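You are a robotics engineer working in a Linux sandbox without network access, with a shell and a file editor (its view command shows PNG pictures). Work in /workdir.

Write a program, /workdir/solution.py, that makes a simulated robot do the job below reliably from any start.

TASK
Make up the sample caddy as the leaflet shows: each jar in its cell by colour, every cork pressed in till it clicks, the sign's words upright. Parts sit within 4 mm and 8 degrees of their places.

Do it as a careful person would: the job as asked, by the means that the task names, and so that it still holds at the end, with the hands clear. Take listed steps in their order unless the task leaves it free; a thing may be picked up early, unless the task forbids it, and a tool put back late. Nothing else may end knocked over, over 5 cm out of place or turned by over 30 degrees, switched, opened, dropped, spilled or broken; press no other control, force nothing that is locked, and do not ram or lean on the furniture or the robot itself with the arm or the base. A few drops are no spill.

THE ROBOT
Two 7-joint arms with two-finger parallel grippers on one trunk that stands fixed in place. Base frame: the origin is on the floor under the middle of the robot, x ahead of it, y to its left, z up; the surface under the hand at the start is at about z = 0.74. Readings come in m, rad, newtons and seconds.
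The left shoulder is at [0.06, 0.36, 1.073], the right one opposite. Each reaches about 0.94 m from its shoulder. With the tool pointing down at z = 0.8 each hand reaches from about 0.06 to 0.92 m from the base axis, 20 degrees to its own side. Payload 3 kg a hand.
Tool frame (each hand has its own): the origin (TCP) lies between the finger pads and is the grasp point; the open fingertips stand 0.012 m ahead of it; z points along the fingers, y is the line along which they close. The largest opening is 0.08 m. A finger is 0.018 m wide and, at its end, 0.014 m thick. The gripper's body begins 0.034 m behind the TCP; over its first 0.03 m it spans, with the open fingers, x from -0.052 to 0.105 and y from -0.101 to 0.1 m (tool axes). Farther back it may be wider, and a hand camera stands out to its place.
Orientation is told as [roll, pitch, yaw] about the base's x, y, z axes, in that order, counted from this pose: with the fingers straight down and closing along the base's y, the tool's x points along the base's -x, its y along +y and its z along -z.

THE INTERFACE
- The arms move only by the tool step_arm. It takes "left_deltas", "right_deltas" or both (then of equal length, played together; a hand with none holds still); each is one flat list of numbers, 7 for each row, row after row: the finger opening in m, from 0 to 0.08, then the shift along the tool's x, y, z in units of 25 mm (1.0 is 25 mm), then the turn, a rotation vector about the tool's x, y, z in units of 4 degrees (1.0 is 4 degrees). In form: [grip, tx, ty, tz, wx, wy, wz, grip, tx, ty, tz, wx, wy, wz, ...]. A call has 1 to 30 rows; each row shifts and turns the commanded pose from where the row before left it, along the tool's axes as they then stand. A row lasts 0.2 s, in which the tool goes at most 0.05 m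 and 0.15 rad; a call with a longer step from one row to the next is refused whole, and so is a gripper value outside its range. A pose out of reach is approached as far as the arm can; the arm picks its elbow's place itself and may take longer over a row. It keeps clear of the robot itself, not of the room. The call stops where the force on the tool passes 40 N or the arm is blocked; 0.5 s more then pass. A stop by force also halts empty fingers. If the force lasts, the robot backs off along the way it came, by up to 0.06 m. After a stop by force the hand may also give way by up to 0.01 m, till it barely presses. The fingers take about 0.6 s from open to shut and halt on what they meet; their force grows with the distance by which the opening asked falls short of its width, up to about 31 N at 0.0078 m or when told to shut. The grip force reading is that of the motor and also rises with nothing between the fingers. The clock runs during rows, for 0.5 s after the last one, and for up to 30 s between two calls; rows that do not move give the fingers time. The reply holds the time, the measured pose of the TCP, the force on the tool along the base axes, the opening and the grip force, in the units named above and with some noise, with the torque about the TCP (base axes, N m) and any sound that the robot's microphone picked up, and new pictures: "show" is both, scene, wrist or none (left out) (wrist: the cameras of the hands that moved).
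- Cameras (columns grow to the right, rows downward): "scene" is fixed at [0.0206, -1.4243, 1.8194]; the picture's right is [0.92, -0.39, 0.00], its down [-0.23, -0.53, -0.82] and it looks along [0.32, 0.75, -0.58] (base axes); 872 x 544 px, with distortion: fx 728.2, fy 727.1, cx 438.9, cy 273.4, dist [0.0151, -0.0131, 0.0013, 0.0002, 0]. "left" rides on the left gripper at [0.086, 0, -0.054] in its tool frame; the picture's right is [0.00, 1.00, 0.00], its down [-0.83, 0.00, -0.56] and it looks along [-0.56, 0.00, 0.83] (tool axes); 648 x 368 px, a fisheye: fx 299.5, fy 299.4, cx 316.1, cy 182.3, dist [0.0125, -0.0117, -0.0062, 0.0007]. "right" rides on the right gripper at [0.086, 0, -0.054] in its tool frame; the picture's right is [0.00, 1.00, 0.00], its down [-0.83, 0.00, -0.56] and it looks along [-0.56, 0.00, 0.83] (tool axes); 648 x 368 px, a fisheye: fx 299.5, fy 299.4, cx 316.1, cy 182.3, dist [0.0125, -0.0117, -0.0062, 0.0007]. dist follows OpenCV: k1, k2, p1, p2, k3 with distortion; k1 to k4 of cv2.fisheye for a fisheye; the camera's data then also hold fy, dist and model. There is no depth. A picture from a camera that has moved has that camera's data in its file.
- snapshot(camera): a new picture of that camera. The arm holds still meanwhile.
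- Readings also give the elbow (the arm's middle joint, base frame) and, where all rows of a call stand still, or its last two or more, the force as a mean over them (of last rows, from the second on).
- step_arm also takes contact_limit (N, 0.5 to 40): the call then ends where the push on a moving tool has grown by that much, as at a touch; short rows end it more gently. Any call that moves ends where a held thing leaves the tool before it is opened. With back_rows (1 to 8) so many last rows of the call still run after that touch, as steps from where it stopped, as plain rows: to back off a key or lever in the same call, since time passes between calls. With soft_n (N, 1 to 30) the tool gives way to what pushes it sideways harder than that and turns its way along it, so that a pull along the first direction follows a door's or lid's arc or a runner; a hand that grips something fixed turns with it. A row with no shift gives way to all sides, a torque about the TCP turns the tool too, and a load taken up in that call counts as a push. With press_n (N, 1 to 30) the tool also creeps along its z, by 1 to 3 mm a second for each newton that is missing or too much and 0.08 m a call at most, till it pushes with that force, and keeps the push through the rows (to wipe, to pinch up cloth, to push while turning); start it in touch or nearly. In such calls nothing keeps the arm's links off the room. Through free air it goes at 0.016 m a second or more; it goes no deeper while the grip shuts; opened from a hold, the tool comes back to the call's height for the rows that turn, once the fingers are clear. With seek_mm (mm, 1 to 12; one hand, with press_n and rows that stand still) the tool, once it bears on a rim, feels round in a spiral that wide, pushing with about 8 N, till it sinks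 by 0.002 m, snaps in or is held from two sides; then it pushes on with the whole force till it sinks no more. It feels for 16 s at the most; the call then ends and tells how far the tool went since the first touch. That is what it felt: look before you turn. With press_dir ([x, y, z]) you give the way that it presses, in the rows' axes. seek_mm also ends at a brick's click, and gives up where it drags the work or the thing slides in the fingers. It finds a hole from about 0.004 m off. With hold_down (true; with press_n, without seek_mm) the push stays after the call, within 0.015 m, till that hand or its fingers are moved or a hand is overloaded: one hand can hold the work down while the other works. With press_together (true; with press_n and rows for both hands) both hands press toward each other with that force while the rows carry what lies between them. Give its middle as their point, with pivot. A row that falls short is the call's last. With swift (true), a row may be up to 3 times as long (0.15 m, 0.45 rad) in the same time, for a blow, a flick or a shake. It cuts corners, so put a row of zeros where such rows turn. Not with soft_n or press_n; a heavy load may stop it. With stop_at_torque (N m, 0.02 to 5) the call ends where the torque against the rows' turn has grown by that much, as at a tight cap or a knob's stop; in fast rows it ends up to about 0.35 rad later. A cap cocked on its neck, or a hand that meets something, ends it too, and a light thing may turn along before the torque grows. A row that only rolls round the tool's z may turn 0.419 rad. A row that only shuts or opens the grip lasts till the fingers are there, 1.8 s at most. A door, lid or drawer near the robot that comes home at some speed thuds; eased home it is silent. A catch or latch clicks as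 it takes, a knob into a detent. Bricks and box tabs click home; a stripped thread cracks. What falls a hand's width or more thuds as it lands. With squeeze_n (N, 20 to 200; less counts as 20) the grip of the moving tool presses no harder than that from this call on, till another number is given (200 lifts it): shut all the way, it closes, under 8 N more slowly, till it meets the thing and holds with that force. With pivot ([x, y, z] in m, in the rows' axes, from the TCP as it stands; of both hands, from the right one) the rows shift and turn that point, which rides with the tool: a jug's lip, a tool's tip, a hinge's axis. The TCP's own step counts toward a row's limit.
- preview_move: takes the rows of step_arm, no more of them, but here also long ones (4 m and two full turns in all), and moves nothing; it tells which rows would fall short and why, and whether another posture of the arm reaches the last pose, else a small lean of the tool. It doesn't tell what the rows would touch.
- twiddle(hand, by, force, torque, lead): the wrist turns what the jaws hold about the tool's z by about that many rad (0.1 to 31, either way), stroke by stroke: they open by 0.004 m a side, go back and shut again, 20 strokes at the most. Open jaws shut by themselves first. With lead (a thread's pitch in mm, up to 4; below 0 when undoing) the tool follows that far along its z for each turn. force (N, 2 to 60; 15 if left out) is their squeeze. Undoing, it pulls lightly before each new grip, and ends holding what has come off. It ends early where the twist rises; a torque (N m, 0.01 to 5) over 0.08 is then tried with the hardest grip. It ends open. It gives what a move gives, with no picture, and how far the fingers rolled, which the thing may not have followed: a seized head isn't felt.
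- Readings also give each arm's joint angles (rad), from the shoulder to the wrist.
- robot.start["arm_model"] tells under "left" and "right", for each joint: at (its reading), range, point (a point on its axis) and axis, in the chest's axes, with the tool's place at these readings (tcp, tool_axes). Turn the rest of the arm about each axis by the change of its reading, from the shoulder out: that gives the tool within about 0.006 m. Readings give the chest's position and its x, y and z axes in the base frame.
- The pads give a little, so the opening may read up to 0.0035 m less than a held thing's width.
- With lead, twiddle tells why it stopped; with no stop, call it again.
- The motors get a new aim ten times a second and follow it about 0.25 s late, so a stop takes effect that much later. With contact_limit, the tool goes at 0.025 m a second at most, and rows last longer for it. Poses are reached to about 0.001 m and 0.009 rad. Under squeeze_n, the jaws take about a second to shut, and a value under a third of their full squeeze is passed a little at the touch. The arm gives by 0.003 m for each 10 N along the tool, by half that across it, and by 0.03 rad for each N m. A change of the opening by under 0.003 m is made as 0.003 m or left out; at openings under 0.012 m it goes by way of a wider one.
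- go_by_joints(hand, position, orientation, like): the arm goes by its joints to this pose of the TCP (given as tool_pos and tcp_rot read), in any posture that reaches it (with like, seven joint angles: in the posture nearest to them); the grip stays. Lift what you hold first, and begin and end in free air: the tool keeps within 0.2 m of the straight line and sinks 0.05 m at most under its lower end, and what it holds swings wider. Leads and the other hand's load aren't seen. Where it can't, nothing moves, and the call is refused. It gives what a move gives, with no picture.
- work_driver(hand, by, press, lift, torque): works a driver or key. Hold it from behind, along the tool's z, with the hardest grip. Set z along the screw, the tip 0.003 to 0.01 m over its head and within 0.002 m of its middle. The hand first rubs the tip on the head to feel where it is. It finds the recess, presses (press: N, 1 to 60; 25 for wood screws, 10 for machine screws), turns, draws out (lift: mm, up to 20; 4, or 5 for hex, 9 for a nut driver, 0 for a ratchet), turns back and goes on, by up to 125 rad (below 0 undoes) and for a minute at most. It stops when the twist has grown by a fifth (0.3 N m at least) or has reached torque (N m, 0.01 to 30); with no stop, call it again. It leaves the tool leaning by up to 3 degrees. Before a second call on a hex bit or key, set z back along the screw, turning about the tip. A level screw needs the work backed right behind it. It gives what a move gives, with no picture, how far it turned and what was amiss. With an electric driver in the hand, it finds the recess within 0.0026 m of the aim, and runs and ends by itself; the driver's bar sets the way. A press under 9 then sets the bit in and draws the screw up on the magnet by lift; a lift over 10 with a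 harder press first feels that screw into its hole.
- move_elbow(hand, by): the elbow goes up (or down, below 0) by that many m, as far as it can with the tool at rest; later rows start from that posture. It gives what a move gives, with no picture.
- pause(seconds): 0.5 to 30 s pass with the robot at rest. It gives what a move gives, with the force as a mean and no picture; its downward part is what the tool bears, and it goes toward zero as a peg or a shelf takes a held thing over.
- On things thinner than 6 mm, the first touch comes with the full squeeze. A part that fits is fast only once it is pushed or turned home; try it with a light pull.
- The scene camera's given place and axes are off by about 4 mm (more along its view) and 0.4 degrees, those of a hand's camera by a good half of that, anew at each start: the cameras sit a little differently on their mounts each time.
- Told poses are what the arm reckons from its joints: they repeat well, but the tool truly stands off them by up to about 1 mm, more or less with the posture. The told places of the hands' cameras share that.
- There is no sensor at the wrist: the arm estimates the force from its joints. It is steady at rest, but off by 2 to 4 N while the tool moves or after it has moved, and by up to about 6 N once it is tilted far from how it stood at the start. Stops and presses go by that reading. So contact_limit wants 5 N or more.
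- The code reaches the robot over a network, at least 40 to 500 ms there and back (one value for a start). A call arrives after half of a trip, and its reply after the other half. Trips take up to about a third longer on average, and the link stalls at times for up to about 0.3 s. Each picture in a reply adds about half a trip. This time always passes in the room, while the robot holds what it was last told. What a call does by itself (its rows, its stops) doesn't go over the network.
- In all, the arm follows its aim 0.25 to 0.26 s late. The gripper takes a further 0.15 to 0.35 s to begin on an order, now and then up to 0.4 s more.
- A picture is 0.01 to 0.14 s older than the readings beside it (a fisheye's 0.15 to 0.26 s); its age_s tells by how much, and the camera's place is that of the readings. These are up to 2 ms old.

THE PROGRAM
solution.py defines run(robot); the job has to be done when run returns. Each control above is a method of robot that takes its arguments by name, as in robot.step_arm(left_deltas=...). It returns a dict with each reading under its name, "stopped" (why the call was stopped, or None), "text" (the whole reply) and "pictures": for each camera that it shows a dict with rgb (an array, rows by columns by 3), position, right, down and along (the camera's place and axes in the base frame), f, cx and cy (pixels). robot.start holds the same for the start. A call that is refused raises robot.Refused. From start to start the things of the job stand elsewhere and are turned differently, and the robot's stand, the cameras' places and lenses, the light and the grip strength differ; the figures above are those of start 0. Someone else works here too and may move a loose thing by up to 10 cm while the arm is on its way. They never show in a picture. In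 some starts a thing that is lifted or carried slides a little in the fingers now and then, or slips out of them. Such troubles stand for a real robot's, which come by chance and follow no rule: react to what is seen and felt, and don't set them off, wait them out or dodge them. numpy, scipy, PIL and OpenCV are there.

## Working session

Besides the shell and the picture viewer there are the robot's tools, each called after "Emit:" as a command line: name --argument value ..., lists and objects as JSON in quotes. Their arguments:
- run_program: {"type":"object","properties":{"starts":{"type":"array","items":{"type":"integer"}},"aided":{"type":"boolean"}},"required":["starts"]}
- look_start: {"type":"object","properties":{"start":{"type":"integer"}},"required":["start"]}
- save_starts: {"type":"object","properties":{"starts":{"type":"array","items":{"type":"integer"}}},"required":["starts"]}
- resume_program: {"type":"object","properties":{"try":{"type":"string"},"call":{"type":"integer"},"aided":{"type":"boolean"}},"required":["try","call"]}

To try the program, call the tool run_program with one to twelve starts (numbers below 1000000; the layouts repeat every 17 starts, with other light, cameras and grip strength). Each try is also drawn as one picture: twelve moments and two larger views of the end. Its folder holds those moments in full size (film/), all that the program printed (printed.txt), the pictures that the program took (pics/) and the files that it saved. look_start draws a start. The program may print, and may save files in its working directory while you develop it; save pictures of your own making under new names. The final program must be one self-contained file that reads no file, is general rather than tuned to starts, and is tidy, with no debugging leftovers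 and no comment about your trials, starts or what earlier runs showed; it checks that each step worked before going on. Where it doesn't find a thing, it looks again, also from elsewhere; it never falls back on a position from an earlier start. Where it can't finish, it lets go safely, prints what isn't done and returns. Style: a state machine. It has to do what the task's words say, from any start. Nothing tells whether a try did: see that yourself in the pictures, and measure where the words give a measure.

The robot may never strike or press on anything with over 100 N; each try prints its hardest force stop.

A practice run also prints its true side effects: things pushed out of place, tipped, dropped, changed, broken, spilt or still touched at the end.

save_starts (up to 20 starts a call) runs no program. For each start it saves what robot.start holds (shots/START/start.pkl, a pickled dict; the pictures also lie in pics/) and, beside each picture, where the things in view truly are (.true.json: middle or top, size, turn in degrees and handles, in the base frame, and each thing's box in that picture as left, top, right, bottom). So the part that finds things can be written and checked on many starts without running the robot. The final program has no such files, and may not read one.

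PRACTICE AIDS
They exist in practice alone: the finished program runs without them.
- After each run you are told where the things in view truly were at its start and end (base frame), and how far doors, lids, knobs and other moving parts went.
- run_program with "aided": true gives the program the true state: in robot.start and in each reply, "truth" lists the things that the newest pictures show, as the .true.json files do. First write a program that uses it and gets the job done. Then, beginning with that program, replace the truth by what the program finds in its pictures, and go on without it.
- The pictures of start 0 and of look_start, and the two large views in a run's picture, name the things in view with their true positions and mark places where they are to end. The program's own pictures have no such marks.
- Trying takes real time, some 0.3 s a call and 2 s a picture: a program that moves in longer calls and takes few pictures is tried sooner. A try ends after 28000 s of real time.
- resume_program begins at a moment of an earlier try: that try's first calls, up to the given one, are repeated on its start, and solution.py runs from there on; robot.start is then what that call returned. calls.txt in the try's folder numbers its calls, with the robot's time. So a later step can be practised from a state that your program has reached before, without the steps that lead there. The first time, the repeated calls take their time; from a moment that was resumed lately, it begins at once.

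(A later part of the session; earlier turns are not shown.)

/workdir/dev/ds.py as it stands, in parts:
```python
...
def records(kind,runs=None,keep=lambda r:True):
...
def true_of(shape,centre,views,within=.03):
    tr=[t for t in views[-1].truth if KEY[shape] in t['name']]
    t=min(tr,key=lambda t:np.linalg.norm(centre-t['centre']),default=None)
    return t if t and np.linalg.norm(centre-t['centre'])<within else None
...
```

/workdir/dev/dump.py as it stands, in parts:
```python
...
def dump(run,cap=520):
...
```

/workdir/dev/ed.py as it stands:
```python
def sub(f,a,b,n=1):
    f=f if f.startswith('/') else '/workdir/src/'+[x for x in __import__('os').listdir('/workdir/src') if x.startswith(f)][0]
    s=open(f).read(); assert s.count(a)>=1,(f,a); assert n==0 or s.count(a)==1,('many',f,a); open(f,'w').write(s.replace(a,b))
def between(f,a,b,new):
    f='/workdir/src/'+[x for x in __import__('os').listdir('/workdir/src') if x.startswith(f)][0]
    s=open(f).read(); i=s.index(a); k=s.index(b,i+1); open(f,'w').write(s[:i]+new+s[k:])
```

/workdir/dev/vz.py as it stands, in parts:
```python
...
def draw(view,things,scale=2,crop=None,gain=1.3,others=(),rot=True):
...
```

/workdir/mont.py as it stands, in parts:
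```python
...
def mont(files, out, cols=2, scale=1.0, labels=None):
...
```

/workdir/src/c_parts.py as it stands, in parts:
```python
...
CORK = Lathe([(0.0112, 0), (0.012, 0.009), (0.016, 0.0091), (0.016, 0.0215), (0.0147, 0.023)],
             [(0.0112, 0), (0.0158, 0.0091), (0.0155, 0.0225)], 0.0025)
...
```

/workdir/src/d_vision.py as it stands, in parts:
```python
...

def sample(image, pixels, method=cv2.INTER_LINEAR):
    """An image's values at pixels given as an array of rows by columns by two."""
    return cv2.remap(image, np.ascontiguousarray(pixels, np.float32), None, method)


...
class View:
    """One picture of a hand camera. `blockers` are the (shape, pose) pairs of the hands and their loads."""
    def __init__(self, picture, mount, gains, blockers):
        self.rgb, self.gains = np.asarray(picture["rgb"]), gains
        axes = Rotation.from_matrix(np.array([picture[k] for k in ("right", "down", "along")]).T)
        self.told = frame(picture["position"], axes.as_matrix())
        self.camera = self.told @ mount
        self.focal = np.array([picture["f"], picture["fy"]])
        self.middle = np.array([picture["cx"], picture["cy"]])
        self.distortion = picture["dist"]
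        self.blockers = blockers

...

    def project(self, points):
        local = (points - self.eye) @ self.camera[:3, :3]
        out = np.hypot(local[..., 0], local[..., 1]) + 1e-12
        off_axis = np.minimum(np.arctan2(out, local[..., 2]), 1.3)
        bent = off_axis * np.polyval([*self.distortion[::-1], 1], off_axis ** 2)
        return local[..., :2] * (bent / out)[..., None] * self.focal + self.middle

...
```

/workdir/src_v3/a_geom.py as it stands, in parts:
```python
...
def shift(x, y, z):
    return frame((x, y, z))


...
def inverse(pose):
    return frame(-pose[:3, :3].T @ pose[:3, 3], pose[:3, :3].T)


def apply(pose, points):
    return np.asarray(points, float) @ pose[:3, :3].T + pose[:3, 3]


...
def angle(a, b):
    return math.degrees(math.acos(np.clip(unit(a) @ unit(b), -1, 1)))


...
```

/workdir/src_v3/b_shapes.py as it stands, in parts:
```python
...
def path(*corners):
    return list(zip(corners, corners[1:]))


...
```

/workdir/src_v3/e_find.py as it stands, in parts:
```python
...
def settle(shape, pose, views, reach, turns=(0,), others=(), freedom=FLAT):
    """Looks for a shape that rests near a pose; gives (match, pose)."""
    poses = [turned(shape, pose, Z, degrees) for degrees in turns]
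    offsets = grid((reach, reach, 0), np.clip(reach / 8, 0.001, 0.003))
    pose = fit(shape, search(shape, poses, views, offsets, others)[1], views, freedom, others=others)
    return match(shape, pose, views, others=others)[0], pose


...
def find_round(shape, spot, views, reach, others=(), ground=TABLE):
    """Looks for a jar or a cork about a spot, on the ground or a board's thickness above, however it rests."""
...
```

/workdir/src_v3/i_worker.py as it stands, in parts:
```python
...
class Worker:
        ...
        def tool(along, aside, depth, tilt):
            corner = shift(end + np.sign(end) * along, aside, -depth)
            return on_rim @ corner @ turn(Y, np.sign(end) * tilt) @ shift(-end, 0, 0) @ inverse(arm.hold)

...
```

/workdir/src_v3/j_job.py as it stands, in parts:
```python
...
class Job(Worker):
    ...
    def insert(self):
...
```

```bash
cd /workdir; cat /tmp/dump.out | grep -c ^01; python3 dev/t12.py SIGN;  python3 dev/t12.py SPOON; python3 dev/t12.py CORK | cut -c1-140
```

```text
16
1:120    2 0 true [   -0     1    -1] 0 | 0.77 [ -0.0   0.0  -0.2]   0 | 0.74 [ -0.4  -0.1  -0.2]   0 | 0.74 [ -0.4  -0.1  -0.2]   0
16:130   2 0 true [    0    -0    -0] 0 | 0.70 [  0.0  -0.4  -0.2]   0 | 0.70 [  0.0  -0.5  -0.3]   0 | 0.71 [  1.9  -0.0  -0.6]   2
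2:112    2 0 true [    0     0    -1] 0 | 0.75 [ -0.0   0.7  -0.2]   0 | 0.75 [ -0.0   0.6  -0.3]   0 | 0.69 [  0.5   0.6  -2.1]   2
3:120    2 0 true [    1    -0    -2] 0 | 0.81 [  0.0  -1.5  -1.0]   0 | 0.81 [ -0.4  -1.5  -1.2]  -0 | 0.81 [ -0.4  -1.5  -1.3]  -0
34:442   1 0 true [    1     0    -1] 0 | 0.81 [  0.0  -0.0  -0.4]   0 | 0.81 [  0.0  -0.0  -0.5]   0 | 0.81 [  2.5  -0.0   0.7]   2
34:443   2 0 true [    1     0    -1] 0 | 0.74 [  0.1   0.0  -0.2]   0 | 0.75 [  0.1   0.1  -0.4]   0 | 0.76 [  1.6   0.0  -1.3]   1
38:383   1 0 true [    1     0    -1] 0 | 0.63 [  0.0   1.0   0.0]   0 | 0.77 [ -0.5   1.0  -0.9]   0 | 0.82 [  2.0   1.0   0.1]   2
38:384   2 0 true [    1     0    -1] 0 | 0.82 [ -0.0   1.0  -0.6]   0 | 0.81 [ -0.4   1.0  -0.8]  -0 | 0.74 [  1.0   1.1  -1.7]   2
40:404   1 0 true [    1    -0    -1] 1 | 0.76 [  0.1  -0.9  -0.3]   0 | 0.78 [ -0.5  -0.9  -1.0]   0 | 0.71 [  7.0  -1.1   1.4]   6
40:405   2 0 true [    0     1    -1] 1 | 0.69 [  0.0  -0.9  -0.2]   0 | 0.69 [  0.0  -0.9  -0.2]   0 | 0.70 [ -0.0  -1.0  -0.4]   0
41:514   1 0 true [    1    -1    -2] 0 | 0.67 [  0.0   0.0   0.0]   0 | 0.80 [ -0.4  -0.0  -1.1]   0 | 0.83 [  4.6   0.0   0.9]   4
41:515   2 0 true [    0    -0    -2] 0 | 0.64 [ -0.0  -0.5  -0.9]   0 | 0.65 [ -0.4  -0.4  -0.8]  -0 | 0.64 [  0.0  -0.2  -3.4]   2
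42:350   1 0 true [    2     0    -2] 0 | 0.85 [ -0.0  -0.3  -0.4]   0 | 0.86 [ -0.5  -0.3  -0.7]  -0 | 0.86 [ -0.5  -0.3  -0.7]  -0
42:351   2 0 true [    1     0    -1] 0 | 0.77 [ -0.0  -0.1  -0.5]   0 | 0.78 [ -0.5  -0.2  -0.5]   0 | 0.77 [ -0.5  -0.2  -0.5]   0
44:516   1 0 true [   -2     0     0] 0 | 0.76 [ -0.0   0.8  -0.5]   0 | 0.76 [ -0.5   0.8  -0.6]  -0 | 0.84 [  5.0   0.8   1.6]   4
44:517   2 0 true [   -1     1     1] 0 | 0.73 [ -0.1   1.2  -0.5]   0 | 0.73 [ -0.5   1.1  -0.5]   0 | 0.73 [ -0.5   1.2  -0.4]   0
45:463   1 0 true [    1     1    -1] 0 | 0.80 [ -0.0   0.6  -0.3]   0 | 0.79 [ -0.0   0.6  -0.5]   0 | 0.64 [ -2.0   0.6  -3.6]   0
45:464   2 0 true [    1     1    -1] 0 | 0.58 [  0.0   1.2   0.0]   0 | 0.62 [ -0.5   1.1  -0.5]   0 | 0.73 [  1.1   1.2  -2.2]   2
46:423   1 0 true [    0    -1    -1] 1 | 0.76 [  0.0   0.1  -0.0]   0 | 0.82 [ -0.5   0.1  -0.8]  -0 | 0.73 [  7.1   0.2   1.5]   6
46:424   2 0 true [   -0    -1    -1] 0 | 0.81 [ -0.0   0.1  -0.9]   0 | 0.79 [ -0.4   0.1  -0.9]   0 | 0.78 [ -0.4   0.1  -0.9]   0
1:110    1 0 true [   -2     1     0] 0 | 0.72 [  0.0   0.9   0.0]   0 | 0.74 [  0.0   0.9   1.1]   0 | 0.75 [ -1.3   0.9  -1.0]  -2
16:120   1 0 true [   -0     1     1] 0 | 0.69 [  0.0  -0.9   0.0]   0 | 0.69 [  0.0  -0.9   0.1]   0 | 0.70 [ -2.7  -0.9  -5.1]  -4
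2:102    1 0 true [   -0    -0     0] 0 | 0.70 [  0.0   1.1   0.0]   0 | 0.71 [  0.0   1.1   1.0]   0 | 0.60 [ -4.1   0.9   5.0]  -6
3:109    1 0 true [    0     1    -1] 1 | 0.69 [  0.0  -0.7   0.0]   0 | 0.69 [  0.0  -0.7  -1.0]   0 | 0.59 [ -4.1  -0.7   7.9]  -6
34:423   1 0 true [    1     0    -1] 0 | 0.75 [  0.0  -0.0   0.0]   0 | 0.74 [  0.0  -0.0   2.2]   0 | 0.76 [ -2.7   0.0  -6.0]  -4
34:424   2 0 true [    0    -0     0] 0 | 0.81 [ -0.1   0.3   0.1]  -0 | 0.81 [ -0.1   0.3   0.2]  -0 | 0.82 [ -1.3   0.3  -1.9]  -2
38:373   1 0 true [    1     0     0] 1 | 0.66 [  0.0   1.4  -0.0]   0 | 0.69 [ -0.0   1.5   4.0]  -0 | 0.61 [ -5.6   1.3   5.4]  -8
38:374   2 0 true [    0     0     0] 1 | 0.75 [  0.0   1.4   0.1]   0 | 0.78 [ -0.0   1.5   1.9]   0 | 0.78 [ -0.0   1.5   1.9]   0
40:394   1 0 true [    1     1     0] 0 | 0.72 [  0.0   0.2   0.0]   0 | 0.74 [  0.0   0.3   2.1]   0 | 0.59 [ -5.5   0.0   7.5]  -8
40:395   2 0 true [    1    -0    -0] 1 | 0.80 [  0.0   0.5   0.1]   0 | 0.80 [  0.0   0.5   1.1]   0 | 0.80 [  0.0   0.5   1.1]   0
41:504   1 0 true [    1     0    -0] 0 | 0.76 [  0.0   0.4   0.0]   0 | 0.76 [  0.0   0.4   1.1]   0 | 0.68 [ -1.4   0.4   7.8]  -2
41:505   2 0 true [    1     1    -0] 0 | 0.81 [  0.0   0.7   0.1]   0 | 0.81 [  0.0   0.6   1.2]  -0 | 0.81 [  0.0   0.6   1.2]  -0
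42:341   1 0 true [   -0     0    -0] 1 | 0.73 [  0.0  -0.9   0.0]   0 | 0.74 [  0.0  -0.9  -1.0]   0 | 0.65 [ -1.4  -0.9   6.0]  -2
44:507   1 0 true [   -1     0    -0] 1 | 0.72 [  0.0   1.2   0.0]   0 | 0.72 [ -0.0   1.2   2.9]  -0 | 0.60 [ -5.6   1.3   5.6]  -8
45:453   1 0 true [   -1    -1    -0] 0 | 0.72 [  0.0   1.0   0.0]   0 | 0.74 [  0.0   1.0  -1.0]   0 | 0.78 [ -5.6   1.3   4.6]  -8
45:454   2 0 true [   -1    -0    -0] 0 | 0.79 [ -0.0   1.2   0.1]  -0 | 0.78 [ -0.0   1.2   1.9]  -0 | 0.78 [ -0.0   1.2   1.9]  -0
46:412   1 0 true [   -0     1     1] 1 | 0.73 [  0.0  -0.4   0.0]   0 | 0.62 [ -0.0  -0.4   6.9]   0 | 0.66 [ -1.4  -0.4  11.0]  -2
46:413   2 0 true [   -0     1     1] 1 | 0.80 [  0.1  -0.5   0.0]   0 | 0.79 [  0.1  -0.5   1.8]   0 | 0.80 [  0.1  -0.5   1.7]   0
34:210   1 0 true [   -1     0    -0] 6 | 0.49 [ -0.0   1.2  -0.2]   0 | 0.55 [ -0.2   1.2  -0.9]  -0 | 0.55 [ -0.2   1.2  -0.9]  -0
34:228   1 0 true [    1    -0    -1] 1 | 0.48 [ -0.1   0.4  -0.4]   0 | 0.56 [ -0.0   0.3  -1.1]   0 | 0.59 [  0.3   0.4  -1.0]   2
34:245   1 0 true [   -0    -0     0] 1 | 0.58 [ -0.0  -1.0  -0.3]   0 | 0.60 [ -0.2  -0.8  -0.4]   0 | 0.61 [ -0.2  -0.8  -0.4]   0
34:262   1 0 true                       | 0.52 [ -0.1   0.2  -0.5]   0 | 0.56 [ -0.0   0.1  -1.0]   0 | 0.56 [ -0.4  -0.0  -0.9]  -2
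34:279   1 0 true                       | 0.40 [ -0.0   1.4  -0.2]   0 | 0.49 [ -0.0   1.1  -1.3]   0 | 0.50 [ -0.4   0.6  -1.8]  -2
35:201   1 0 true [    1    -0    -1] 1 | 0.56 [ -0.1  -0.0  -0.4]   0 | 0.57 [ -0.0  -0.2  -0.7]   0 | 0.60 [ -0.8  -0.1   0.3]  -4
35:220   1 0 true                       | 0.40 [ -0.0   0.0  -0.2]  -0 | 0.49 [ -0.0  -0.1  -1.2]   0 | 0.56 [  0.4  -0.7  -1.3]   2
35:259   1 0 true [    1    -0    -0] 2 | 0.43 [ -0.0  -0.2  -0.2]   0 | 0.53 [ -0.0  -0.0  -1.3]   0 | 0.59 [  0.4   0.0  -1.5]   2
35:279   1 0 true [    2     0     0] 2 | 0.49 [ -0.0  -0.2  -0.3]   0 | 0.51 [  0.0  -0.2  -0.5]   0 | 0.53 [  0.4  -0.1  -0.7]   2
35:310   1 0 true [   -1     0    -1] 1 | 0.17 [  0.0   2.0  -0.0]  -0 | 0.30 [  1.7   1.5  10.1]   0 | 0.25 [  0.1   1.2  10.1] -10
38:242   1 0 true [    0    -0    -1] 3 | 0.39 [  0.0   1.9  -0.1]  -0 | 0.58 [ -0.0   1.1  -1.3]   0 | 0.51 [ -0.7   1.6  -1.1]  -4
38:269   1 0 true [    1     0    -1] 2 | 0.48 [ -0.0  -0.3  -0.3]   0 | 0.50 [  0.0  -0.5  -0.7]   0 | 0.49 [  0.4  -0.5  -1.0]   2
38:287   1 0 true [    1    -0    -1] 1 | 0.43 [ -0.0   1.1  -0.1]  -0 | 0.51 [ -0.0   0.9  -1.1]   0 | 0.56 [ -0.7   0.8  -0.8]  -4
38:308   1 0 true [   -2     0     3] 0 | 0.52 [  0.0   0.9   0.2]  -0 | 0.54 [ -0.0   0.7   0.8]   0 | 0.55 [ -0.0   0.7   0.8]   0
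38:325   1 0 true                       | 0.32 [ -0.0  -1.2  -0.2]   0 | 0.38 [ -0.0  -1.2  -1.0]  -0 | 0.46 [  0.4  -0.6  -1.9]   2
38:354   1 0 true                       | 0.57 [ -0.0   0.4  -0.1]   0 | 0.57 [ -0.0   0.3  -0.1]   0 | 0.59 [  0.3   0.4  -0.3]   2
40:282   1 0 true [    1     1    -1] 0 | 0.34 [ -0.0   0.1  -0.3]   0 | 0.46 [ -0.0   0.4  -1.1]   0 | 0.46 [ -0.0   0.4  -1.1]   0
40:299   1 0 true                       | 0.39 [ -0.0  -0.1  -0.2]  -0 | 0.54 [ -0.0   0.1  -1.3]   0 | 0.53 [  0.3   0.3  -1.7]   2
40:328   1 0 true                       | 0.51 [ -0.0   1.7  -0.2]   0 | 0.51 [ -0.0   1.2  -0.3]   0 | 0.57 [  0.7   1.1  -0.9]   3
40:345   1 0 true [    1    -0    -1] 3 | 0.51 [ -0.1   0.1  -0.4]   0 | 0.63 [ -0.0  -0.2  -1.3]   0 | 0.60 [ -0.7  -0.1  -1.0]  -4
40:363   1 0 true [    0     0    -1] 1 | 0.44 [ -0.0  -0.1  -0.2]  -0 | 0.56 [ -0.0   0.2  -1.4]   0 | 0.59 [  0.7   0.3  -1.9]   4
41:224   1 0 true [    1     1    -1] 5 | 0.46 [ -0.0   1.2  -0.3]  -0 | 0.50 [ -0.0   1.4  -1.1]   0 | 0.54 [ -1.5   1.3   0.7]  -8
41:240   1 0 true [    0     0    -1] 1 | 0.40 [ -0.0   0.2  -0.1]   0 | 0.57 [  0.1  -0.1  -1.5]   0 | 0.59 [ -0.5   0.0  -1.0]  -4
41:259   1 0 true [    1     1    -1] 4 | 0.42 [ -0.0   0.3  -0.1]   0 | 0.49 [ -0.0   0.4  -1.3]   0 | 0.51 [  0.3   0.5  -1.3]   2
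41:288   1 0 true                       | 0.27 [ -0.0   2.2  -0.2]   0 | 0.56 [ -0.2   1.4  -1.2]   0 | 0.66 [  0.3   1.1  -1.9]   3
41:328   1 0 true [   -0     1    -1] 3 | 0.40 [ -0.0   1.0  -0.1]  -0 | 0.52 [ -0.0   1.5  -1.3]   0 | 0.55 [ -0.7   0.8  -2.2]  -4
42:213   1 0 true                       | 0.53 [ -0.1  -1.7  -0.4]   0 | 0.55 [ -0.0  -1.8  -0.8]   0 | 0.55 [ -0.0  -1.7  -0.8]   0
42:231   1 0 true [    1     0    -0] 1 | 0.45 [ -0.1  -0.3  -0.5]  -0 | 0.51 [ -0.0  -0.4  -1.2]   0 | 0.51 [  0.3  -0.5  -1.3]   2
42:248   1 0 true [    1     0     0] 0 | 0.50 [ -0.0   0.2  -0.3]   0 | 0.50 [ -0.0  -0.1  -0.6]   0 | 0.52 [  0.4  -0.3  -0.8]   2
42:265   1 0 true [    1     0    -1] 1 | 0.57 [ -0.1  -0.4  -0.4]   0 | 0.58 [ -0.0  -0.5  -0.6]   0 | 0.61 [  0.4  -0.7  -0.8]   2
42:284   1 0 true [    1     1    -0] 0 | 0.46 [ -0.0   0.2  -0.1]  -0 | 0.54 [ -0.0  -0.1  -1.2]   0 | 0.57 [  0.4  -0.2  -1.3]   2
42:322   1 0 true                       | 0.57 [ -0.1  -0.5  -0.6]   0 | 0.61 [ -0.0  -0.4  -1.0]   0 | 0.63 [  0.4  -0.4  -1.2]   2
44:208   1 0 true                       | 0.47 [ -0.1  -0.1  -0.3]   0 | 0.51 [  0.0  -0.3  -1.0]   0 | 0.54 [  0.3  -0.2  -0.9]   2
44:234   1 0 true [   -1    -0    -0] 1 | 0.24 [ -0.0   1.9  -0.1]   0 | 0.37 [ -0.0   1.5  -1.3]   0 | 0.38 [  0.3   1.3  -1.8]   2
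44:263   1 0 true [   -0    -1    -1] 3 | 0.15 [ -0.0   0.0  -0.1]  -0 | 0.28 [  2.0  -0.2  11.6]  -0 | 0.42 [ -0.3  -0.2  -1.9]  -0
44:295   1 0 true                       | 0.19 [  0.0   1.9   0.2]   0 | 0.36 [ -0.0   1.5   2.1]  -0 | 0.36 [ -0.0   1.5   2.1]  -0
44:344   1 0 true [   -2     0     1] 0 | 0.41 [ -0.0   0.1  -0.3]  -0 | 0.56 [ -0.0   0.1  -1.3]   0 | 0.58 [  0.7   0.0  -1.3]   4
45:369   1 0 true [   -1    -1     0] 1 | 0.49 [ -0.0  -0.5   0.0]   0 | 0.47 [ -0.0  -0.2   0.0]   0 | 0.51 [ -0.7  -0.4   1.0]  -4
45:386   1 0 true [   -2    -0    -0] 2 | 0.39 [ -0.0  -1.2  -0.1]   0 | 0.48 [ -0.0  -0.7  -1.3]   0 | 0.52 [  0.3  -0.7  -1.2]   2
45:405   1 0 true                       | 0.47 [ -0.0   0.3  -0.3]   0 | 0.47 [ -0.0   0.0  -1.1]   0 | 0.52 [  0.3   0.2  -0.9]   2
45:422   1 0 true [   -2    -1    -1] 2 | 0.45 [ -0.0   1.0  -0.3]  -0 | 0.55 [ -0.0   0.8  -1.2]   0 | 0.55 [ -0.0   0.8  -1.2]   0
46:212   1 0 true [    1    -0    -1] 3 | 0.42 [ -0.0   0.2  -0.2]  -0 | 0.41 [ -0.0  -0.2  -1.0]  -0 | 0.50 [  0.3  -0.3  -2.1]   2
46:249   1 0 true                       | 0.21 [  0.0   1.2   0.0]  -0 | 0.28 [ -0.0   1.2  -1.1]   0 | 0.42 [  0.3   0.7  -3.0]   2
46:336   1 0 true                       | 0.53 [ -0.0  -0.7  -0.1]   0 | 0.53 [ -0.0  -0.6  -0.1]   0 | 0.54 [  0.4  -0.6  -0.2]   2
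46:361   1 0 true [    1     1    -1] 0 | 0.43 [ -0.0   0.5  -0.2]  -0 | 0.54 [ -0.0  -0.3  -1.3]   0 | 0.54 [ -0.4  -0.1  -1.1]  -2
46:393   1 0 true [    1    -0     0] 1 | 0.64 [ -0.1  -1.0  -0.3]   0 | 0.65 [ -0.0  -0.9  -0.7]   0 | 0.67 [  0.3  -0.9  -0.7]   2
47:212   1 0 true [    1     0    -0] 2 | 0.48 [ -0.0   1.0  -0.3]   0 | 0.51 [  0.0   1.1  -0.7]  -0 | 0.55 [  0.3   1.0  -0.7]   2
47:229   1 0 true [    0     0    -0] 2 | 0.28 [ -0.0  -2.3   0.0]  -0 | 0.48 [ -0.0  -2.1  -1.5]  -0 | 0.51 [ -0.4  -2.2  -1.9]  -2
48:213   1 0 true [    0     0    -1] 3 | 0.30 [  0.0   0.9   0.1]  -0 | 0.28 [  0.0   0.9   0.4]  -0 | 0.46 [  0.7   0.5  -1.9]   4
48:242   1 0 true                       | 0.26 [ -0.0  -1.1  -0.1]  -0 | 0.40 [ -0.0  -0.6  -1.5]   0 | 0.48 [  0.7  -0.7  -2.1]   4
48:271   1 0 true [    0    -0    -0] 2 | 0.63 [ -0.0  -0.6  -0.3]   0 | 0.66 [  0.2  -0.5  -0.6]   0 | 0.67 [ -0.6  -0.5   0.1]  -4
48:376   1 0 true [    1    -0    -1] 1 | 0.46 [ -0.0   0.7  -0.2]   0 | 0.42 [ -0.0   0.5  -0.5]   0 | 0.46 [ -0.7   0.4   0.0]  -4
49:209   1 0 true [   -2    -0    -1] 2 | 0.47 [ -0.0   0.4  -0.5]  -0 | 0.54 [ -0.0   0.1  -1.1]   0 | 0.52 [  0.4   0.1  -1.5]   2
49:232   1 0 true [   -1     1    -0] 0 | 0.42 [ -0.0  -1.9  -0.4]  -0 | 0.49 [ -0.0  -1.9  -0.8]   0 | 0.54 [  0.7  -1.7  -1.5]   4
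49:261   1 0 true                       | 0.55 [ -0.1   1.1  -0.5]   0 | 0.54 [ -0.0   0.7  -1.2]   0 | 0.56 [  0.3   0.9  -1.1]   2
49:278   1 0 true                       | 0.49 [ -0.0   1.1  -0.2]  -0 | 0.55 [ -0.0   0.8  -0.8]   0 | 0.57 [  0.3   0.5  -1.0]   2
49:295   1 0 true [   -2    -0    -1] 2 | 0.46 [ -0.0  -1.2  -0.0]   0 | 0.55 [  0.0  -0.5  -1.2]   0 | 0.53 [  0.3  -0.6  -1.1]   2
```

```bash
cd /workdir; cat > dev/t14.py <<'E'
exec(open('/workdir/dev/ds.py').read())
ims=[];lab=[]
want={'42:231','44:263','35:310','46:249'}
for r in records('see_load',runs=(42,44,35,46),keep=lambda r:r['run'][9:]+':%d'%r['n'] in want):
    P=r.tool@r.hold
    ims.append(draw(r.views[0],[(CORK,P)],2,(160,160),gain=1.1)); lab.append(r.tag)
for r in records('see_round',runs=(42,46),keep=lambda r:r['shape']=='CORK' and r['n']<275):
    t=true_of(CORK,apply(r.pose,CORK.centre),r.views)
    if t and t['tilt']<3:
        P=settle(CORK,shift(*t['centre'][:2],t['foot_top_z'][0]),r.views,.003)
        ims.append(draw(r.views[-1],[(CORK,P[1])],4,(80,80),gain=1.1)); lab.append(r.tag+' %.2f'%P[0]); print(t)
mont(ims[:12],'/workdir/v/a.png',4,1,lab)
E
python3 dev/t14.py | head -3
```

```text
{'name': 'cork stopper', 'centre': [0.583, 0.006, 0.751], 'size': [0.032, 0.032, 0.023], 'yaw': 45.0, 'tilt': 0, 'foot_top_z': [0.74, 0.763]}
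{'name': 'cork stopper', 'centre': [0.639, -0.163, 0.759], 'size': [0.032, 0.032, 0.023], 'yaw': -22.0, 'tilt': 0, 'foot_top_z': [0.748, 0.771]}
{'name': 'cork stopper', 'centre': [0.56, -0.11, 0.759], 'size': [0.032, 0.032, 0.023], 'yaw': -11.0, 'tilt': 0, 'foot_top_z': [0.748, 0.771]}
```

View /workdir/v/a.png

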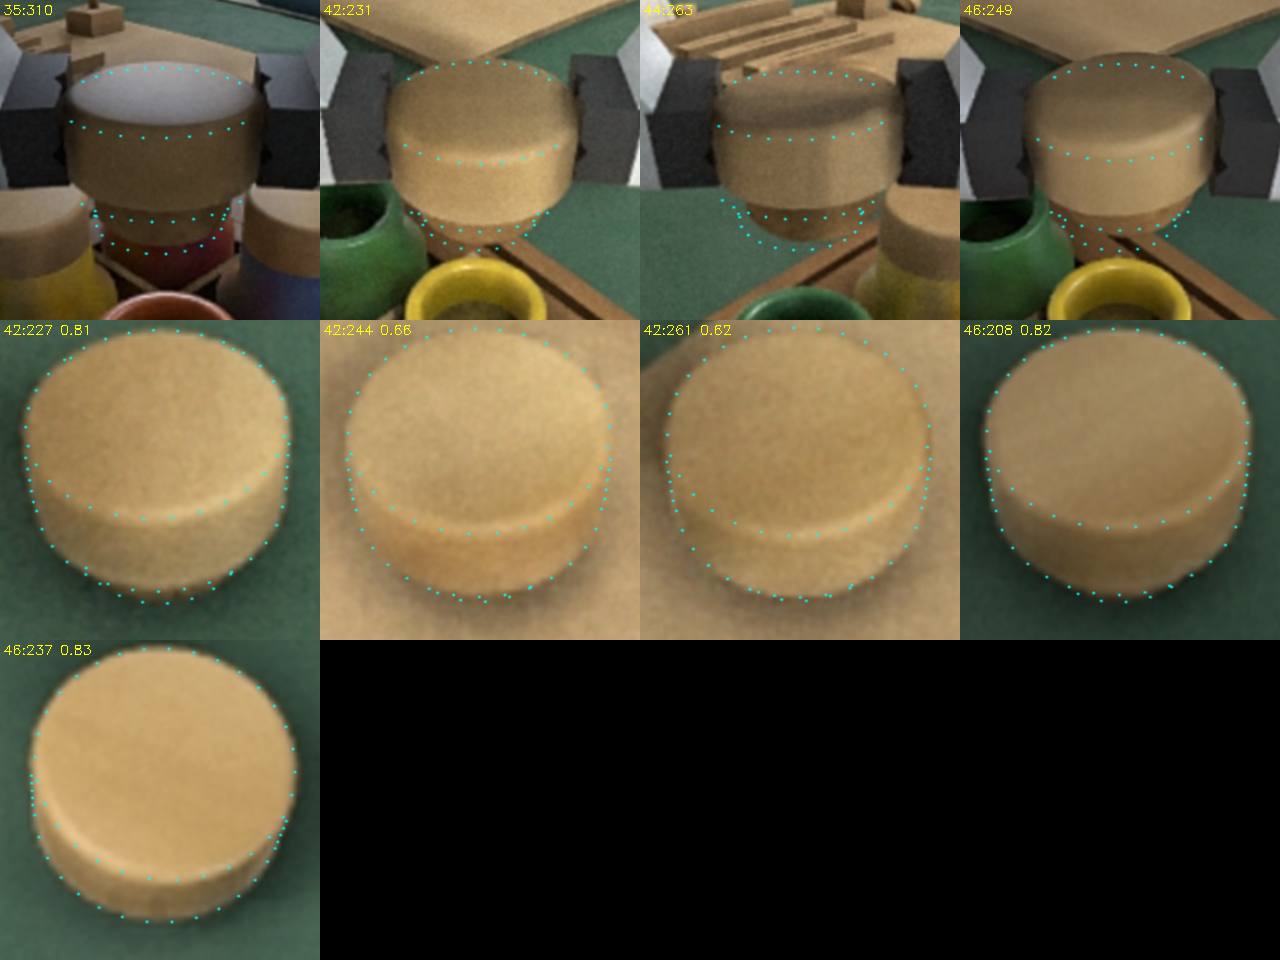

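```bash
cd /workdir; python3 - <<'E'
import sys; sys.path.insert(0,'/workdir/dev')
from ed import *
sub('d_','''        self.rgb, self.gains = np.asarray(picture["rgb"]), gains
''','''        self.picture, self.rgb, self.gains = picture, np.asarray(picture["rgb"]), gains
''')
sub('d_','''    def project(self, points):''','''    def shrunk(self, point):
        """The picture with pixels that span a millimetre at a point, in which rounded edges look crisp."""
        scale = min(1.0, np.linalg.norm(point - self.eye) / (PIXEL * self.focal[0]))
        (f, fy), (cx, cy) = self.focal * scale, (self.middle + 0.5) * scale - 0.5
        rgb = cv2.resize(self.rgb, None, fx=scale, fy=scale, interpolation=cv2.INTER_AREA)
        return View(dict(self.picture, rgb=rgb, f=f, fy=fy, cx=cx, cy=cy),
                    inverse(self.told) @ self.camera, self.gains, self.blockers)

    def project(self, points):''')
sub('d_','def sample(image','PIXEL = 0.001\n\n\ndef sample(image')
E
cat > dev/t15.py <<'E'
exec(open('/workdir/dev/ds.py').read())
res=[]; seen=collections.Counter()
for r in records('see_round',keep=lambda r:r['n']<430):
    c=apply(r.pose,r.shape.centre); key=(r.run,tuple((c*50).round()),len(r.views)); seen[key]+=1
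    if seen[key]>2: continue
    t=true_of(r.shape,c,r.views,.025); row=[]
    for px in (.0001,.0007,.001,.0014):
        PIXEL=px
        V=[v.shrunk(c) for v in r.views]
        s,P=find_round(r.shape,c,V,.012,r.others)
        row.append((s,np.linalg.norm(apply(P,r.shape.centre)-t['centre'])*1000 if t else -1,angle(P[:3,2],Z)))
    res.append((r.tag,r.name,len(r.views),t and t['tilt'],row))
pickle.dump(res,open('/tmp/t15.pkl','wb'))
for kind in ('cork','jar'):
  for lying in (0,1):
    R=[x for x in res if x[3] is not None and (x[1].startswith('cork'))==(kind=='cork') and (x[3]>10)==lying]
    A=np.array([x[4] for x in R]); T=np.array([x[3] for x in R])
    print(kind,'lying',lying,len(R),'\n score p5',np.percentile(A[:,:,0],5,axis=0),'med',np.median(A[:,:,0],axis=0),'\n err med',np.median(A[:,:,1],axis=0),'bad',((A[:,:,1]>4)|(abs(A[:,:,2]-T[:,None])>15)).sum(0))
for x in res:
    if x[3] is None or x[4][2][0]<.6 or x[4][2][1]>4 or abs(x[4][2][2]-x[3])>15: print(x[0],x[1][:4],x[2],x[3],' | '.join('%.2f %4.1f %3.0f'%y for y in x[4]))
E
time python3 dev/t15.py
```

```text
cork lying 0 59 
 score p5 [0.386  0.4457 0.4779 0.3983] med [0.812  0.8161 0.8081 0.7961] 
 err med [1.6768 1.8601 2.0957 2.5647] bad [ 7 13 18 27]
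cork lying 1 17 
 score p5 [0.6813 0.6832 0.6577 0.648 ] med [0.7113 0.7334 0.7179 0.6979] 
 err med [1.6884 1.7267 2.6258 3.5871] bad [ 3  2  9 15]
jar lying 0 72 
 score p5 [0.7143 0.7225 0.7088 0.6865] med [0.7527 0.7503 0.7485 0.734 ] 
 err med [1.677  1.74   4.063  8.6154] bad [ 5  9 38 61]
jar lying 1 21 
 score p5 [0.4422 0.6036 0.6493 0.6644] med [0.7771 0.785  0.7763 0.7528] 
 err med [1.5964 1.4411 1.4673 1.3724] bad [0 0 0 1]
34:121 yell 1 0 0.75  2.0   0 | 0.75  1.8   0 | 0.74  4.9   4 | 0.75  4.6   3
34:179 purp 1 0 0.76  1.9   0 | 0.75  4.7   1 | 0.75  5.5   1 | 0.72 10.3   3
34:258 cork 1 None 0.83 -1.0   2 | 0.83 -1.0   2 | 0.82 -1.0   2 | 0.80 -1.0   3
34:275 cork 1 None 0.69 -1.0   2 | 0.70 -1.0   3 | 0.68 -1.0   4 | 0.64 -1.0  13
34:335 cork 2 None 0.43 -1.0  65 | 0.42 -1.0  64 | 0.42 -1.0  65 | 0.55 -1.0  66
34:362 cork 2 94 0.74  0.3  93 | 0.74  0.4  94 | 0.73  5.3  56 | 0.75  5.4  57
34:372 cork 2 None 0.31 -1.0  67 | 0.31 -1.0  67 | 0.25 -1.0  65 | 0.29 -1.0  64
34:382 cork 2 None 0.37 -1.0  62 | 0.36 -1.0  60 | 0.38 -1.0  61 | 0.28 -1.0  59
35:107 red  1 0 0.76  0.6   0 | 0.77  0.8   0 | 0.78  4.9   2 | 0.76  9.9   5
35:131 gree 1 0 0.73  1.4   0 | 0.73  1.0   0 | 0.73  5.0   2 | 0.75 10.6   2
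35:167 purp 1 0 0.75  0.7   0 | 0.76  4.0   1 | 0.75  5.0   2 | 0.74  1.9   2
35:193 cork 1 None 0.16 -1.0  20 | 0.15 -1.0  92 | 0.20 -1.0  62 | 0.22 -1.0  62
35:215 cork 1 None 0.83 -1.0   2 | 0.83 -1.0   2 | 0.83 -1.0   2 | 0.81 -1.0   2
35:216 cork 2 None 0.89 -1.0   2 | 0.89 -1.0   2 | 0.88 -1.0   2 | 0.87 -1.0   2
35:243 cork 1 94 0.76  1.5  56 | 0.78  1.7  56 | 0.78  1.4  55 | 0.77  1.7  57
35:244 cork 2 94 0.69  1.2  96 | 0.71  1.1  96 | 0.73  2.4  56 | 0.74  2.6  56
35:245 cork 2 94 0.70  0.8  96 | 0.74  0.8  95 | 0.72  3.4  55 | 0.73  3.4  55
35:272 cork 1 None 0.62 -1.0  93 | 0.67 -1.0  19 | 0.69 -1.0  19 | 0.70 -1.0  19
35:273 cork 2 None 0.67 -1.0  93 | 0.70 -1.0  20 | 0.75 -1.0  20 | 0.76 -1.0  20
35:306 cork 2 0 0.81  2.0   2 | 0.84  4.6  52 | 0.84  4.7  52 | 0.82  4.5  53
35:346 cork 2 None 0.65 -1.0  93 | 0.65 -1.0  93 | 0.65 -1.0  93 | 0.62 -1.0  19
35:358 cork 1 None 0.57 -1.0  94 | 0.60 -1.0  94 | 0.57 -1.0  94 | 0.51 -1.0  16
35:368 cork 1 None 0.72 -1.0  20 | 0.75 -1.0  21 | 0.75 -1.0  21 | 0.75 -1.0  21
35:369 cork 2 None 0.66 -1.0  92 | 0.68 -1.0  19 | 0.72 -1.0  22 | 0.75 -1.0   8
35:370 cork 2 None 0.66 -1.0  92 | 0.67 -1.0  92 | 0.71 -1.0  21 | 0.73 -1.0  20
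35:378 cork 1 None 0.69 -1.0  25 | 0.73 -1.0  24 | 0.74 -1.0  21 | 0.74 -1.0  21
35:389 cork 2 None 0.63 -1.0  93 | 0.68 -1.0  18 | 0.73 -1.0  20 | 0.75 -1.0  20
35:390 cork 2 None 0.64 -1.0  94 | 0.67 -1.0  21 | 0.72 -1.0  21 | 0.75 -1.0  19
38:133 red  2 90 0.70  1.6  89 | 0.78  1.2  88 | 0.56  2.8  87 | 0.71  2.5  86
38:164 yell 1 0 0.74  1.3   0 | 0.74  1.1   1 | 0.72  4.7   4 | 0.72  8.5   5
38:188 blue 1 0 0.71  1.5   1 | 0.74  3.9   1 | 0.76 10.7   2 | 0.75 11.1   2
38:200 oran 1 0 0.75  4.6   1 | 0.76  4.4   1 | 0.75  4.1   1 | 0.73  9.5   2
38:212 purp 1 0 0.72  1.1   0 | 0.73  4.4   1 | 0.73  5.0   2 | 0.72  2.2   3
38:282 cork 1 0 0.64  3.0   3 | 0.62  9.7   3 | 0.63  9.7   3 | 0.63 10.3  16
38:302 cork 1 0 0.63  4.7   4 | 0.66  4.7   4 | 0.65  4.7   4 | 0.64  8.6  17
38:321 cork 1 None 0.80 -1.0   1 | 0.79 -1.0   2 | 0.77 -1.0   2 | 0.74 -1.0   2
38:350 cork 1 None 0.54 -1.0   4 | 0.56 -1.0   4 | 0.61 -1.0   4 | 0.60 -1.0  14
40:159 red  1 0 0.78  1.2   0 | 0.78  1.3   0 | 0.76  8.8   4 | 0.75  8.8   5
40:212 gree 1 0 0.78  1.0   0 | 0.78  0.9   1 | 0.77  4.9   2 | 0.76  9.3   3
40:236 oran 1 None 0.10 -1.0  90 | 0.11 -1.0   1 | 0.14 -1.0  20 | 0.18 -1.0  21
40:240 oran 1 0 0.77  1.9   0 | 0.74  7.2   4 | 0.75  6.7   4 | 0.74  7.1   4
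40:252 purp 1 0 0.76  1.9   1 | 0.75  1.6   1 | 0.72  4.1   1 | 0.66  9.9   3
40:295 cork 1 None 0.83 -1.0   2 | 0.83 -1.0   2 | 0.83 -1.0   2 | 0.81 -1.0   3
40:324 cork 1 None 0.77 -1.0   3 | 0.78 -1.0   3 | 0.77 -1.0   4 | 0.77 -1.0  58
40:341 cork 1 0 0.74  2.0   2 | 0.74  2.1   2 | 0.72  4.5   3 | 0.70  5.1   4
40:359 cork 1 0 0.71  2.0   2 | 0.70  4.4   3 | 0.65  4.8   4 | 0.59  0.9   1
41:141 gree 1 0 0.73  0.3   0 | 0.73  0.6   1 | 0.75  5.9   3 | 0.73 10.2   3
41:153 blue 1 0 0.75  2.2   0 | 0.75  0.7   0 | 0.76  5.3   3 | 0.74  6.3   3
41:177 purp 1 0 0.72  0.4   0 | 0.74  4.0   1 | 0.75  4.8   2 | 0.71  9.9   3
41:255 cork 1 0 0.74  1.2   2 | 0.74  1.2   2 | 0.72  3.7  25 | 0.69  3.4  24
41:284 cork 1 None 0.65 -1.0   3 | 0.60 -1.0   2 | 0.50 -1.0   4 | 0.43 -1.0  12
41:356 cork 2 None 0.69 -1.0  95 | 0.69 -1.0  95 | 0.66 -1.0  94 | 0.66 -1.0  60
41:363 cork 2 None 0.70 -1.0  94 | 0.70 -1.0  94 | 0.68 -1.0  94 | 0.63 -1.0  60
41:370 cork 2 None 0.27 -1.0 179 | 0.28 -1.0 178 | 0.29 -1.0 179 | 0.37 -1.0  64
42:147 gree 1 0 0.73  3.7   1 | 0.72  3.6   1 | 0.70  4.6   1 | 0.69 13.3  15
42:209 cork 1 None 0.83 -1.0   2 | 0.83 -1.0   2 | 0.82 -1.0   3 | 0.81 -1.0   3
42:261 cork 1 0 0.63  2.1   3 | 0.63  1.9   3 | 0.61  5.0  26 | 0.63  6.0  23
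42:278 cork 1 0 0.70  4.0  30 | 0.70  3.9  29 | 0.65  5.0   4 | 0.63  9.8  19
42:298 cork 1 None 0.70 -1.0  95 | 0.69 -1.0  95 | 0.69 -1.0  58 | 0.69 -1.0  19
42:299 cork 2 None 0.69 -1.0  95 | 0.68 -1.0  95 | 0.64 -1.0  95 | 0.62 -1.0  57
42:300 cork 2 None 0.71 -1.0  95 | 0.70 -1.0  95 | 0.66 -1.0  95 | 0.63 -1.0  57
42:308 cork 1 None 0.79 -1.0  95 | 0.77 -1.0  95 | 0.78 -1.0  59 | 0.78 -1.0  57
42:309 cork 2 None 0.73 -1.0  95 | 0.73 -1.0  96 | 0.70 -1.0  96 | 0.67 -1.0  57
42:310 cork 2 None 0.72 -1.0  95 | 0.73 -1.0  96 | 0.71 -1.0  96 | 0.68 -1.0  56
42:318 cork 1 None 0.83 -1.0   2 | 0.83 -1.0   2 | 0.82 -1.0   3 | 0.81 -1.0   3
44:105 red  1 0 0.75  3.0   1 | 0.75  3.2   1 | 0.75  4.1   1 | 0.73  8.7   4
44:178 purp 1 0 0.75  3.2   1 | 0.75  3.0   1 | 0.75  8.7   4 | 0.76  9.0   5
44:204 cork 1 None 0.81 -1.0   2 | 0.82 -1.0   2 | 0.82 -1.0   3 | 0.80 -1.0   3
44:221 cork 1 0 0.80  3.6   3 | 0.77  3.8   3 | 0.80  4.1  14 | 0.80  1.9   2
44:257 cork 1 0 0.73  1.3   1 | 0.74  9.0  20 | 0.74  9.5  22 | 0.71  1.1   1
44:291 cork 1 None 0.61 -1.0   2 | 0.68 -1.0  28 | 0.70 -1.0  24 | 0.69 -1.0  24
44:327 cork 2 63 0.70  1.7  65 | 0.70  1.7  65 | 0.69  3.7  24 | 0.70  4.1  23
44:328 cork 1 63 0.74  4.1  60 | 0.73  3.5  60 | 0.75  9.8  28 | 0.74  7.9  24
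45:215 gree 1 0 0.75  0.9   0 | 0.74  0.9   0 | 0.74  8.5   2 | 0.68  9.1   3
45:227 blue 1 0 0.77  1.0   1 | 0.76  3.1   1 | 0.77  4.4   2 | 0.76  9.2   3
45:239 oran 1 0 0.75  1.0   0 | 0.76  3.9   1 | 0.75  4.9   1 | 0.73  9.7   3
45:382 cork 1 0 0.68  1.5   2 | 0.68  5.3  11 | 0.68  5.9  12 | 0.65  8.2  19
45:401 cork 1 None 0.65 -1.0   3 | 0.65 -1.0   3 | 0.65 -1.0   3 | 0.64 -1.0  15
46:122 red  1 0 0.76  3.2   1 | 0.77  3.0   1 | 0.73  8.6   4 | 0.74 10.5   1
46:146 gree 1 0 0.77  1.8   1 | 0.77  1.7   1 | 0.74  4.2   1 | 0.72  9.5   2
46:158 blue 1 0 0.77  1.1   1 | 0.76  1.2   1 | 0.78  4.1   2 | 0.76 10.6   2
46:170 oran 1 0 0.80  2.0   0 | 0.79  2.0   1 | 0.74  6.1   4 | 0.70  8.6   5
46:182 purp 1 0 0.74  1.6   0 | 0.73  1.6   0 | 0.74  5.9   2 | 0.74  9.2   2
46:245 cork 1 None 0.79 -1.0   2 | 0.80 -1.0   2 | 0.79 -1.0  22 | 0.78 -1.0  21
46:272 cork 1 None 0.53 -1.0  20 | 0.40 -1.0  20 | 0.43 -1.0  61 | 0.45 -1.0 180
46:276 cork 1 0 0.39  3.5  17 | 0.45  3.9  17 | 0.48  3.8  17 | 0.41  8.2  62
46:280 cork 1 0 0.15  9.2  92 | 0.27  5.3  21 | 0.28  6.1  92 | 0.29  5.6  21
46:284 cork 1 0 0.36  3.7  18 | 0.44  3.8  18 | 0.44  4.4  18 | 0.31  4.4  20
46:288 cork 1 0 0.34  2.1  17 | 0.34 11.0  60 | 0.29  5.0  21 | 0.32  7.5  61
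46:292 cork 1 None 0.33 -1.0  60 | 0.37 -1.0  60 | 0.38 -1.0  60 | 0.51 -1.0  19
47:120 red  1 0 0.70  0.9   0 | 0.73  3.1   1 | 0.75  8.7   5 | 0.77 10.7   4
47:144 gree 1 0 0.74  0.4   0 | 0.74  0.6   0 | 0.76  4.2   2 | 0.75  5.4   4
47:182 purp 1 0 0.72  1.6   0 | 0.72  1.7   1 | 0.72  5.2   2 | 0.67 10.6   3
47:208 cork 1 0 0.81  3.8  30 | 0.82  3.8  30 | 0.82  4.0  29 | 0.82  6.4  27
48:118 red  1 0 0.77  3.3   1 | 0.79  6.3   2 | 0.75  8.8   4 | 0.75  9.0   4
48:130 yell 1 0 0.79  1.8   0 | 0.78  1.5   1 | 0.75  7.7   5 | 0.75  8.0   4
48:142 gree 1 0 0.77  0.8   0 | 0.77  0.5   0 | 0.75  8.3   5 | 0.73  8.6   5
48:182 purp 1 0 0.72  4.1   0 | 0.72  4.9   0 | 0.73 10.7   1 | 0.73 10.7   1
48:238 cork 1 None 0.69 -1.0   2 | 0.69 -1.0   3 | 0.68 -1.0   3 | 0.67 -1.0   4
48:319 cork 1 None 0.83 -1.0   2 | 0.83 -1.0   2 | 0.82 -1.0   2 | 0.81 -1.0   3
48:359 cork 1 None 0.83 -1.0   2 | 0.83 -1.0   3 | 0.83 -1.0   3 | 0.82 -1.0   3
48:389 cork 1 None 0.25 -1.0  61 | 0.27 -1.0  59 | 0.30 -1.0  24 | 0.34 -1.0  23
49:114 red  1 0 0.76  1.9   0 | 0.76  1.9   0 | 0.77  5.7   3 | 0.73  6.6   3
49:138 gree 1 0 0.74  0.9   0 | 0.73  2.1   0 | 0.74  7.4   3 | 0.72  8.8   3
49:150 blue 1 0 0.75  1.3   0 | 0.75  1.3   0 | 0.76  4.6   2 | 0.73  5.6   3
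49:162 oran 1 0 0.77  3.7   1 | 0.77  4.1   1 | 0.73 10.5   4 | 0.73 10.3   3
49:204 cork 1 0 0.82  3.1   1 | 0.82  3.6   2 | 0.81  4.1   1 | 0.79  3.8  56
49:257 cork 1 None 0.84 -1.0   2 | 0.84 -1.0   2 | 0.83 -1.0   2 | 0.82 -1.0   3
49:274 cork 1 None 0.69 -1.0   1 | 0.70 -1.0   2 | 0.68 -1.0   2 | 0.71 -1.0  18
49:291 cork 1 0 0.73  1.6   3 | 0.75  4.8   4 | 0.74  5.6   5 | 0.72  6.3   5
49:308 cork 1 94 0.69  2.9  23 | 0.69  5.6  24 | 0.70  5.7  23 | 0.74  6.1  22
49:309 cork 2 94 0.69  2.0  92 | 0.69  2.0  92 | 0.68  2.6  20 | 0.68  1.3  22
49:310 cork 2 94 0.70  2.4  93 | 0.70  2.4  93 | 0.69  2.7  18 | 0.69  2.9  20
real	1m9.836s
user	1m9.333s
sys	0m0.480s
```

```bash
cd /workdir; cat > dev/t16.py <<'E'
exec(open('/workdir/dev/ds.py').read())
want=sys.argv[1:]; ims=[];lab=[]
for r in records('see_round',runs={w.split(':')[0] for w in want},keep=lambda r:r['run'][9:]+':%d'%r['n'] in want):
    c=apply(r.pose,r.shape.centre); s,P=find_round(r.shape,c,r.views,.012,r.others)
    ims.append(draw(r.views[-1],[(r.shape,P)],2,(160,160),gain=1.1)); lab.append(r.tag+' %.2f %.0f'%(s,angle(P[:3,2],Z))); print(r.tag,c,true_of(r.shape,c,r.views,.1))
mont(ims,'/workdir/v/a.png',4,1,lab)
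E
python3 dev/t16.py 46:272 46:276 46:280 46:284 35:193 48:389 40:236 34:372 42:278 47:208 49:308 38:350
```

```text
34:372 [ 0.7274 -0.346   0.7559] None
35:193 [0.6555 0.0421 0.7526] {'name': 'cork stopper', 'centre': [0.721, 0.049, 0.751], 'size': [0.032, 0.032, 0.023], 'yaw': 126.0, 'tilt': 0, 'foot_top_z': [0.74, 0.763]}
38:350 [ 0.5819 -0.2558  0.7586] None
40:236 [0.6636 0.2397 0.7774] {'name': 'sample jar', 'centre': [0.728, 0.248, 0.778], 'size': [0.043, 0.043, 0.06], 'yaw': 15.0, 'tilt': 0, 'foot_top_z': [0.748, 0.808]}
42:278 [ 0.5526 -0.3258  0.7599] {'name': 'cork stopper', 'centre': [0.551, -0.325, 0.759], 'size': [0.032, 0.032, 0.023], 'yaw': -123.0, 'tilt': 0, 'foot_top_z': [0.748, 0.771]}
46:272 [ 0.7185 -0.3511  0.7594] {'name': 'cork stopper', 'centre': [0.641, -0.307, 0.759], 'size': [0.032, 0.032, 0.023], 'yaw': -180.0, 'tilt': 180, 'foot_top_z': [0.748, 0.771]}
46:276 [ 0.5422 -0.2147  0.7594] {'name': 'cork stopper', 'centre': [0.541, -0.215, 0.759], 'size': [0.032, 0.032, 0.023], 'yaw': -99.0, 'tilt': 0, 'foot_top_z': [0.748, 0.771]}
46:280 [ 0.5393 -0.2649  0.759 ] {'name': 'cork stopper', 'centre': [0.538, -0.264, 0.759], 'size': [0.032, 0.032, 0.023], 'yaw': 7.0, 'tilt': 0, 'foot_top_z': [0.748, 0.771]}
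46:284 [ 0.5422 -0.2154  0.7597] {'name': 'cork stopper', 'centre': [0.541, -0.215, 0.759], 'size': [0.032, 0.032, 0.023], 'yaw': -99.0, 'tilt': 0, 'foot_top_z': [0.748, 0.771]}
47:208 [0.4873 0.1863 0.7551] {'name': 'cork stopper', 'centre': [0.488, 0.188, 0.751], 'size': [0.032, 0.032, 0.023], 'yaw': -175.0, 'tilt': 0, 'foot_top_z': [0.74, 0.763]}
48:389 [ 0.4106 -0.2788  0.7527] {'name': 'cork stopper', 'centre': [0.451, -0.345, 0.751], 'size': [0.032, 0.032, 0.023], 'yaw': -59.0, 'tilt': 0, 'foot_top_z': [0.74, 0.763]}
49:308 [ 0.7752 -0.0536  0.7567] {'name': 'cork stopper', 'centre': [0.776, -0.052, 0.756], 'size': [0.032, 0.032, 0.023], 'yaw': -172.0, 'tilt': 94, 'foot_top_z': [0.733, 0.778]}
```

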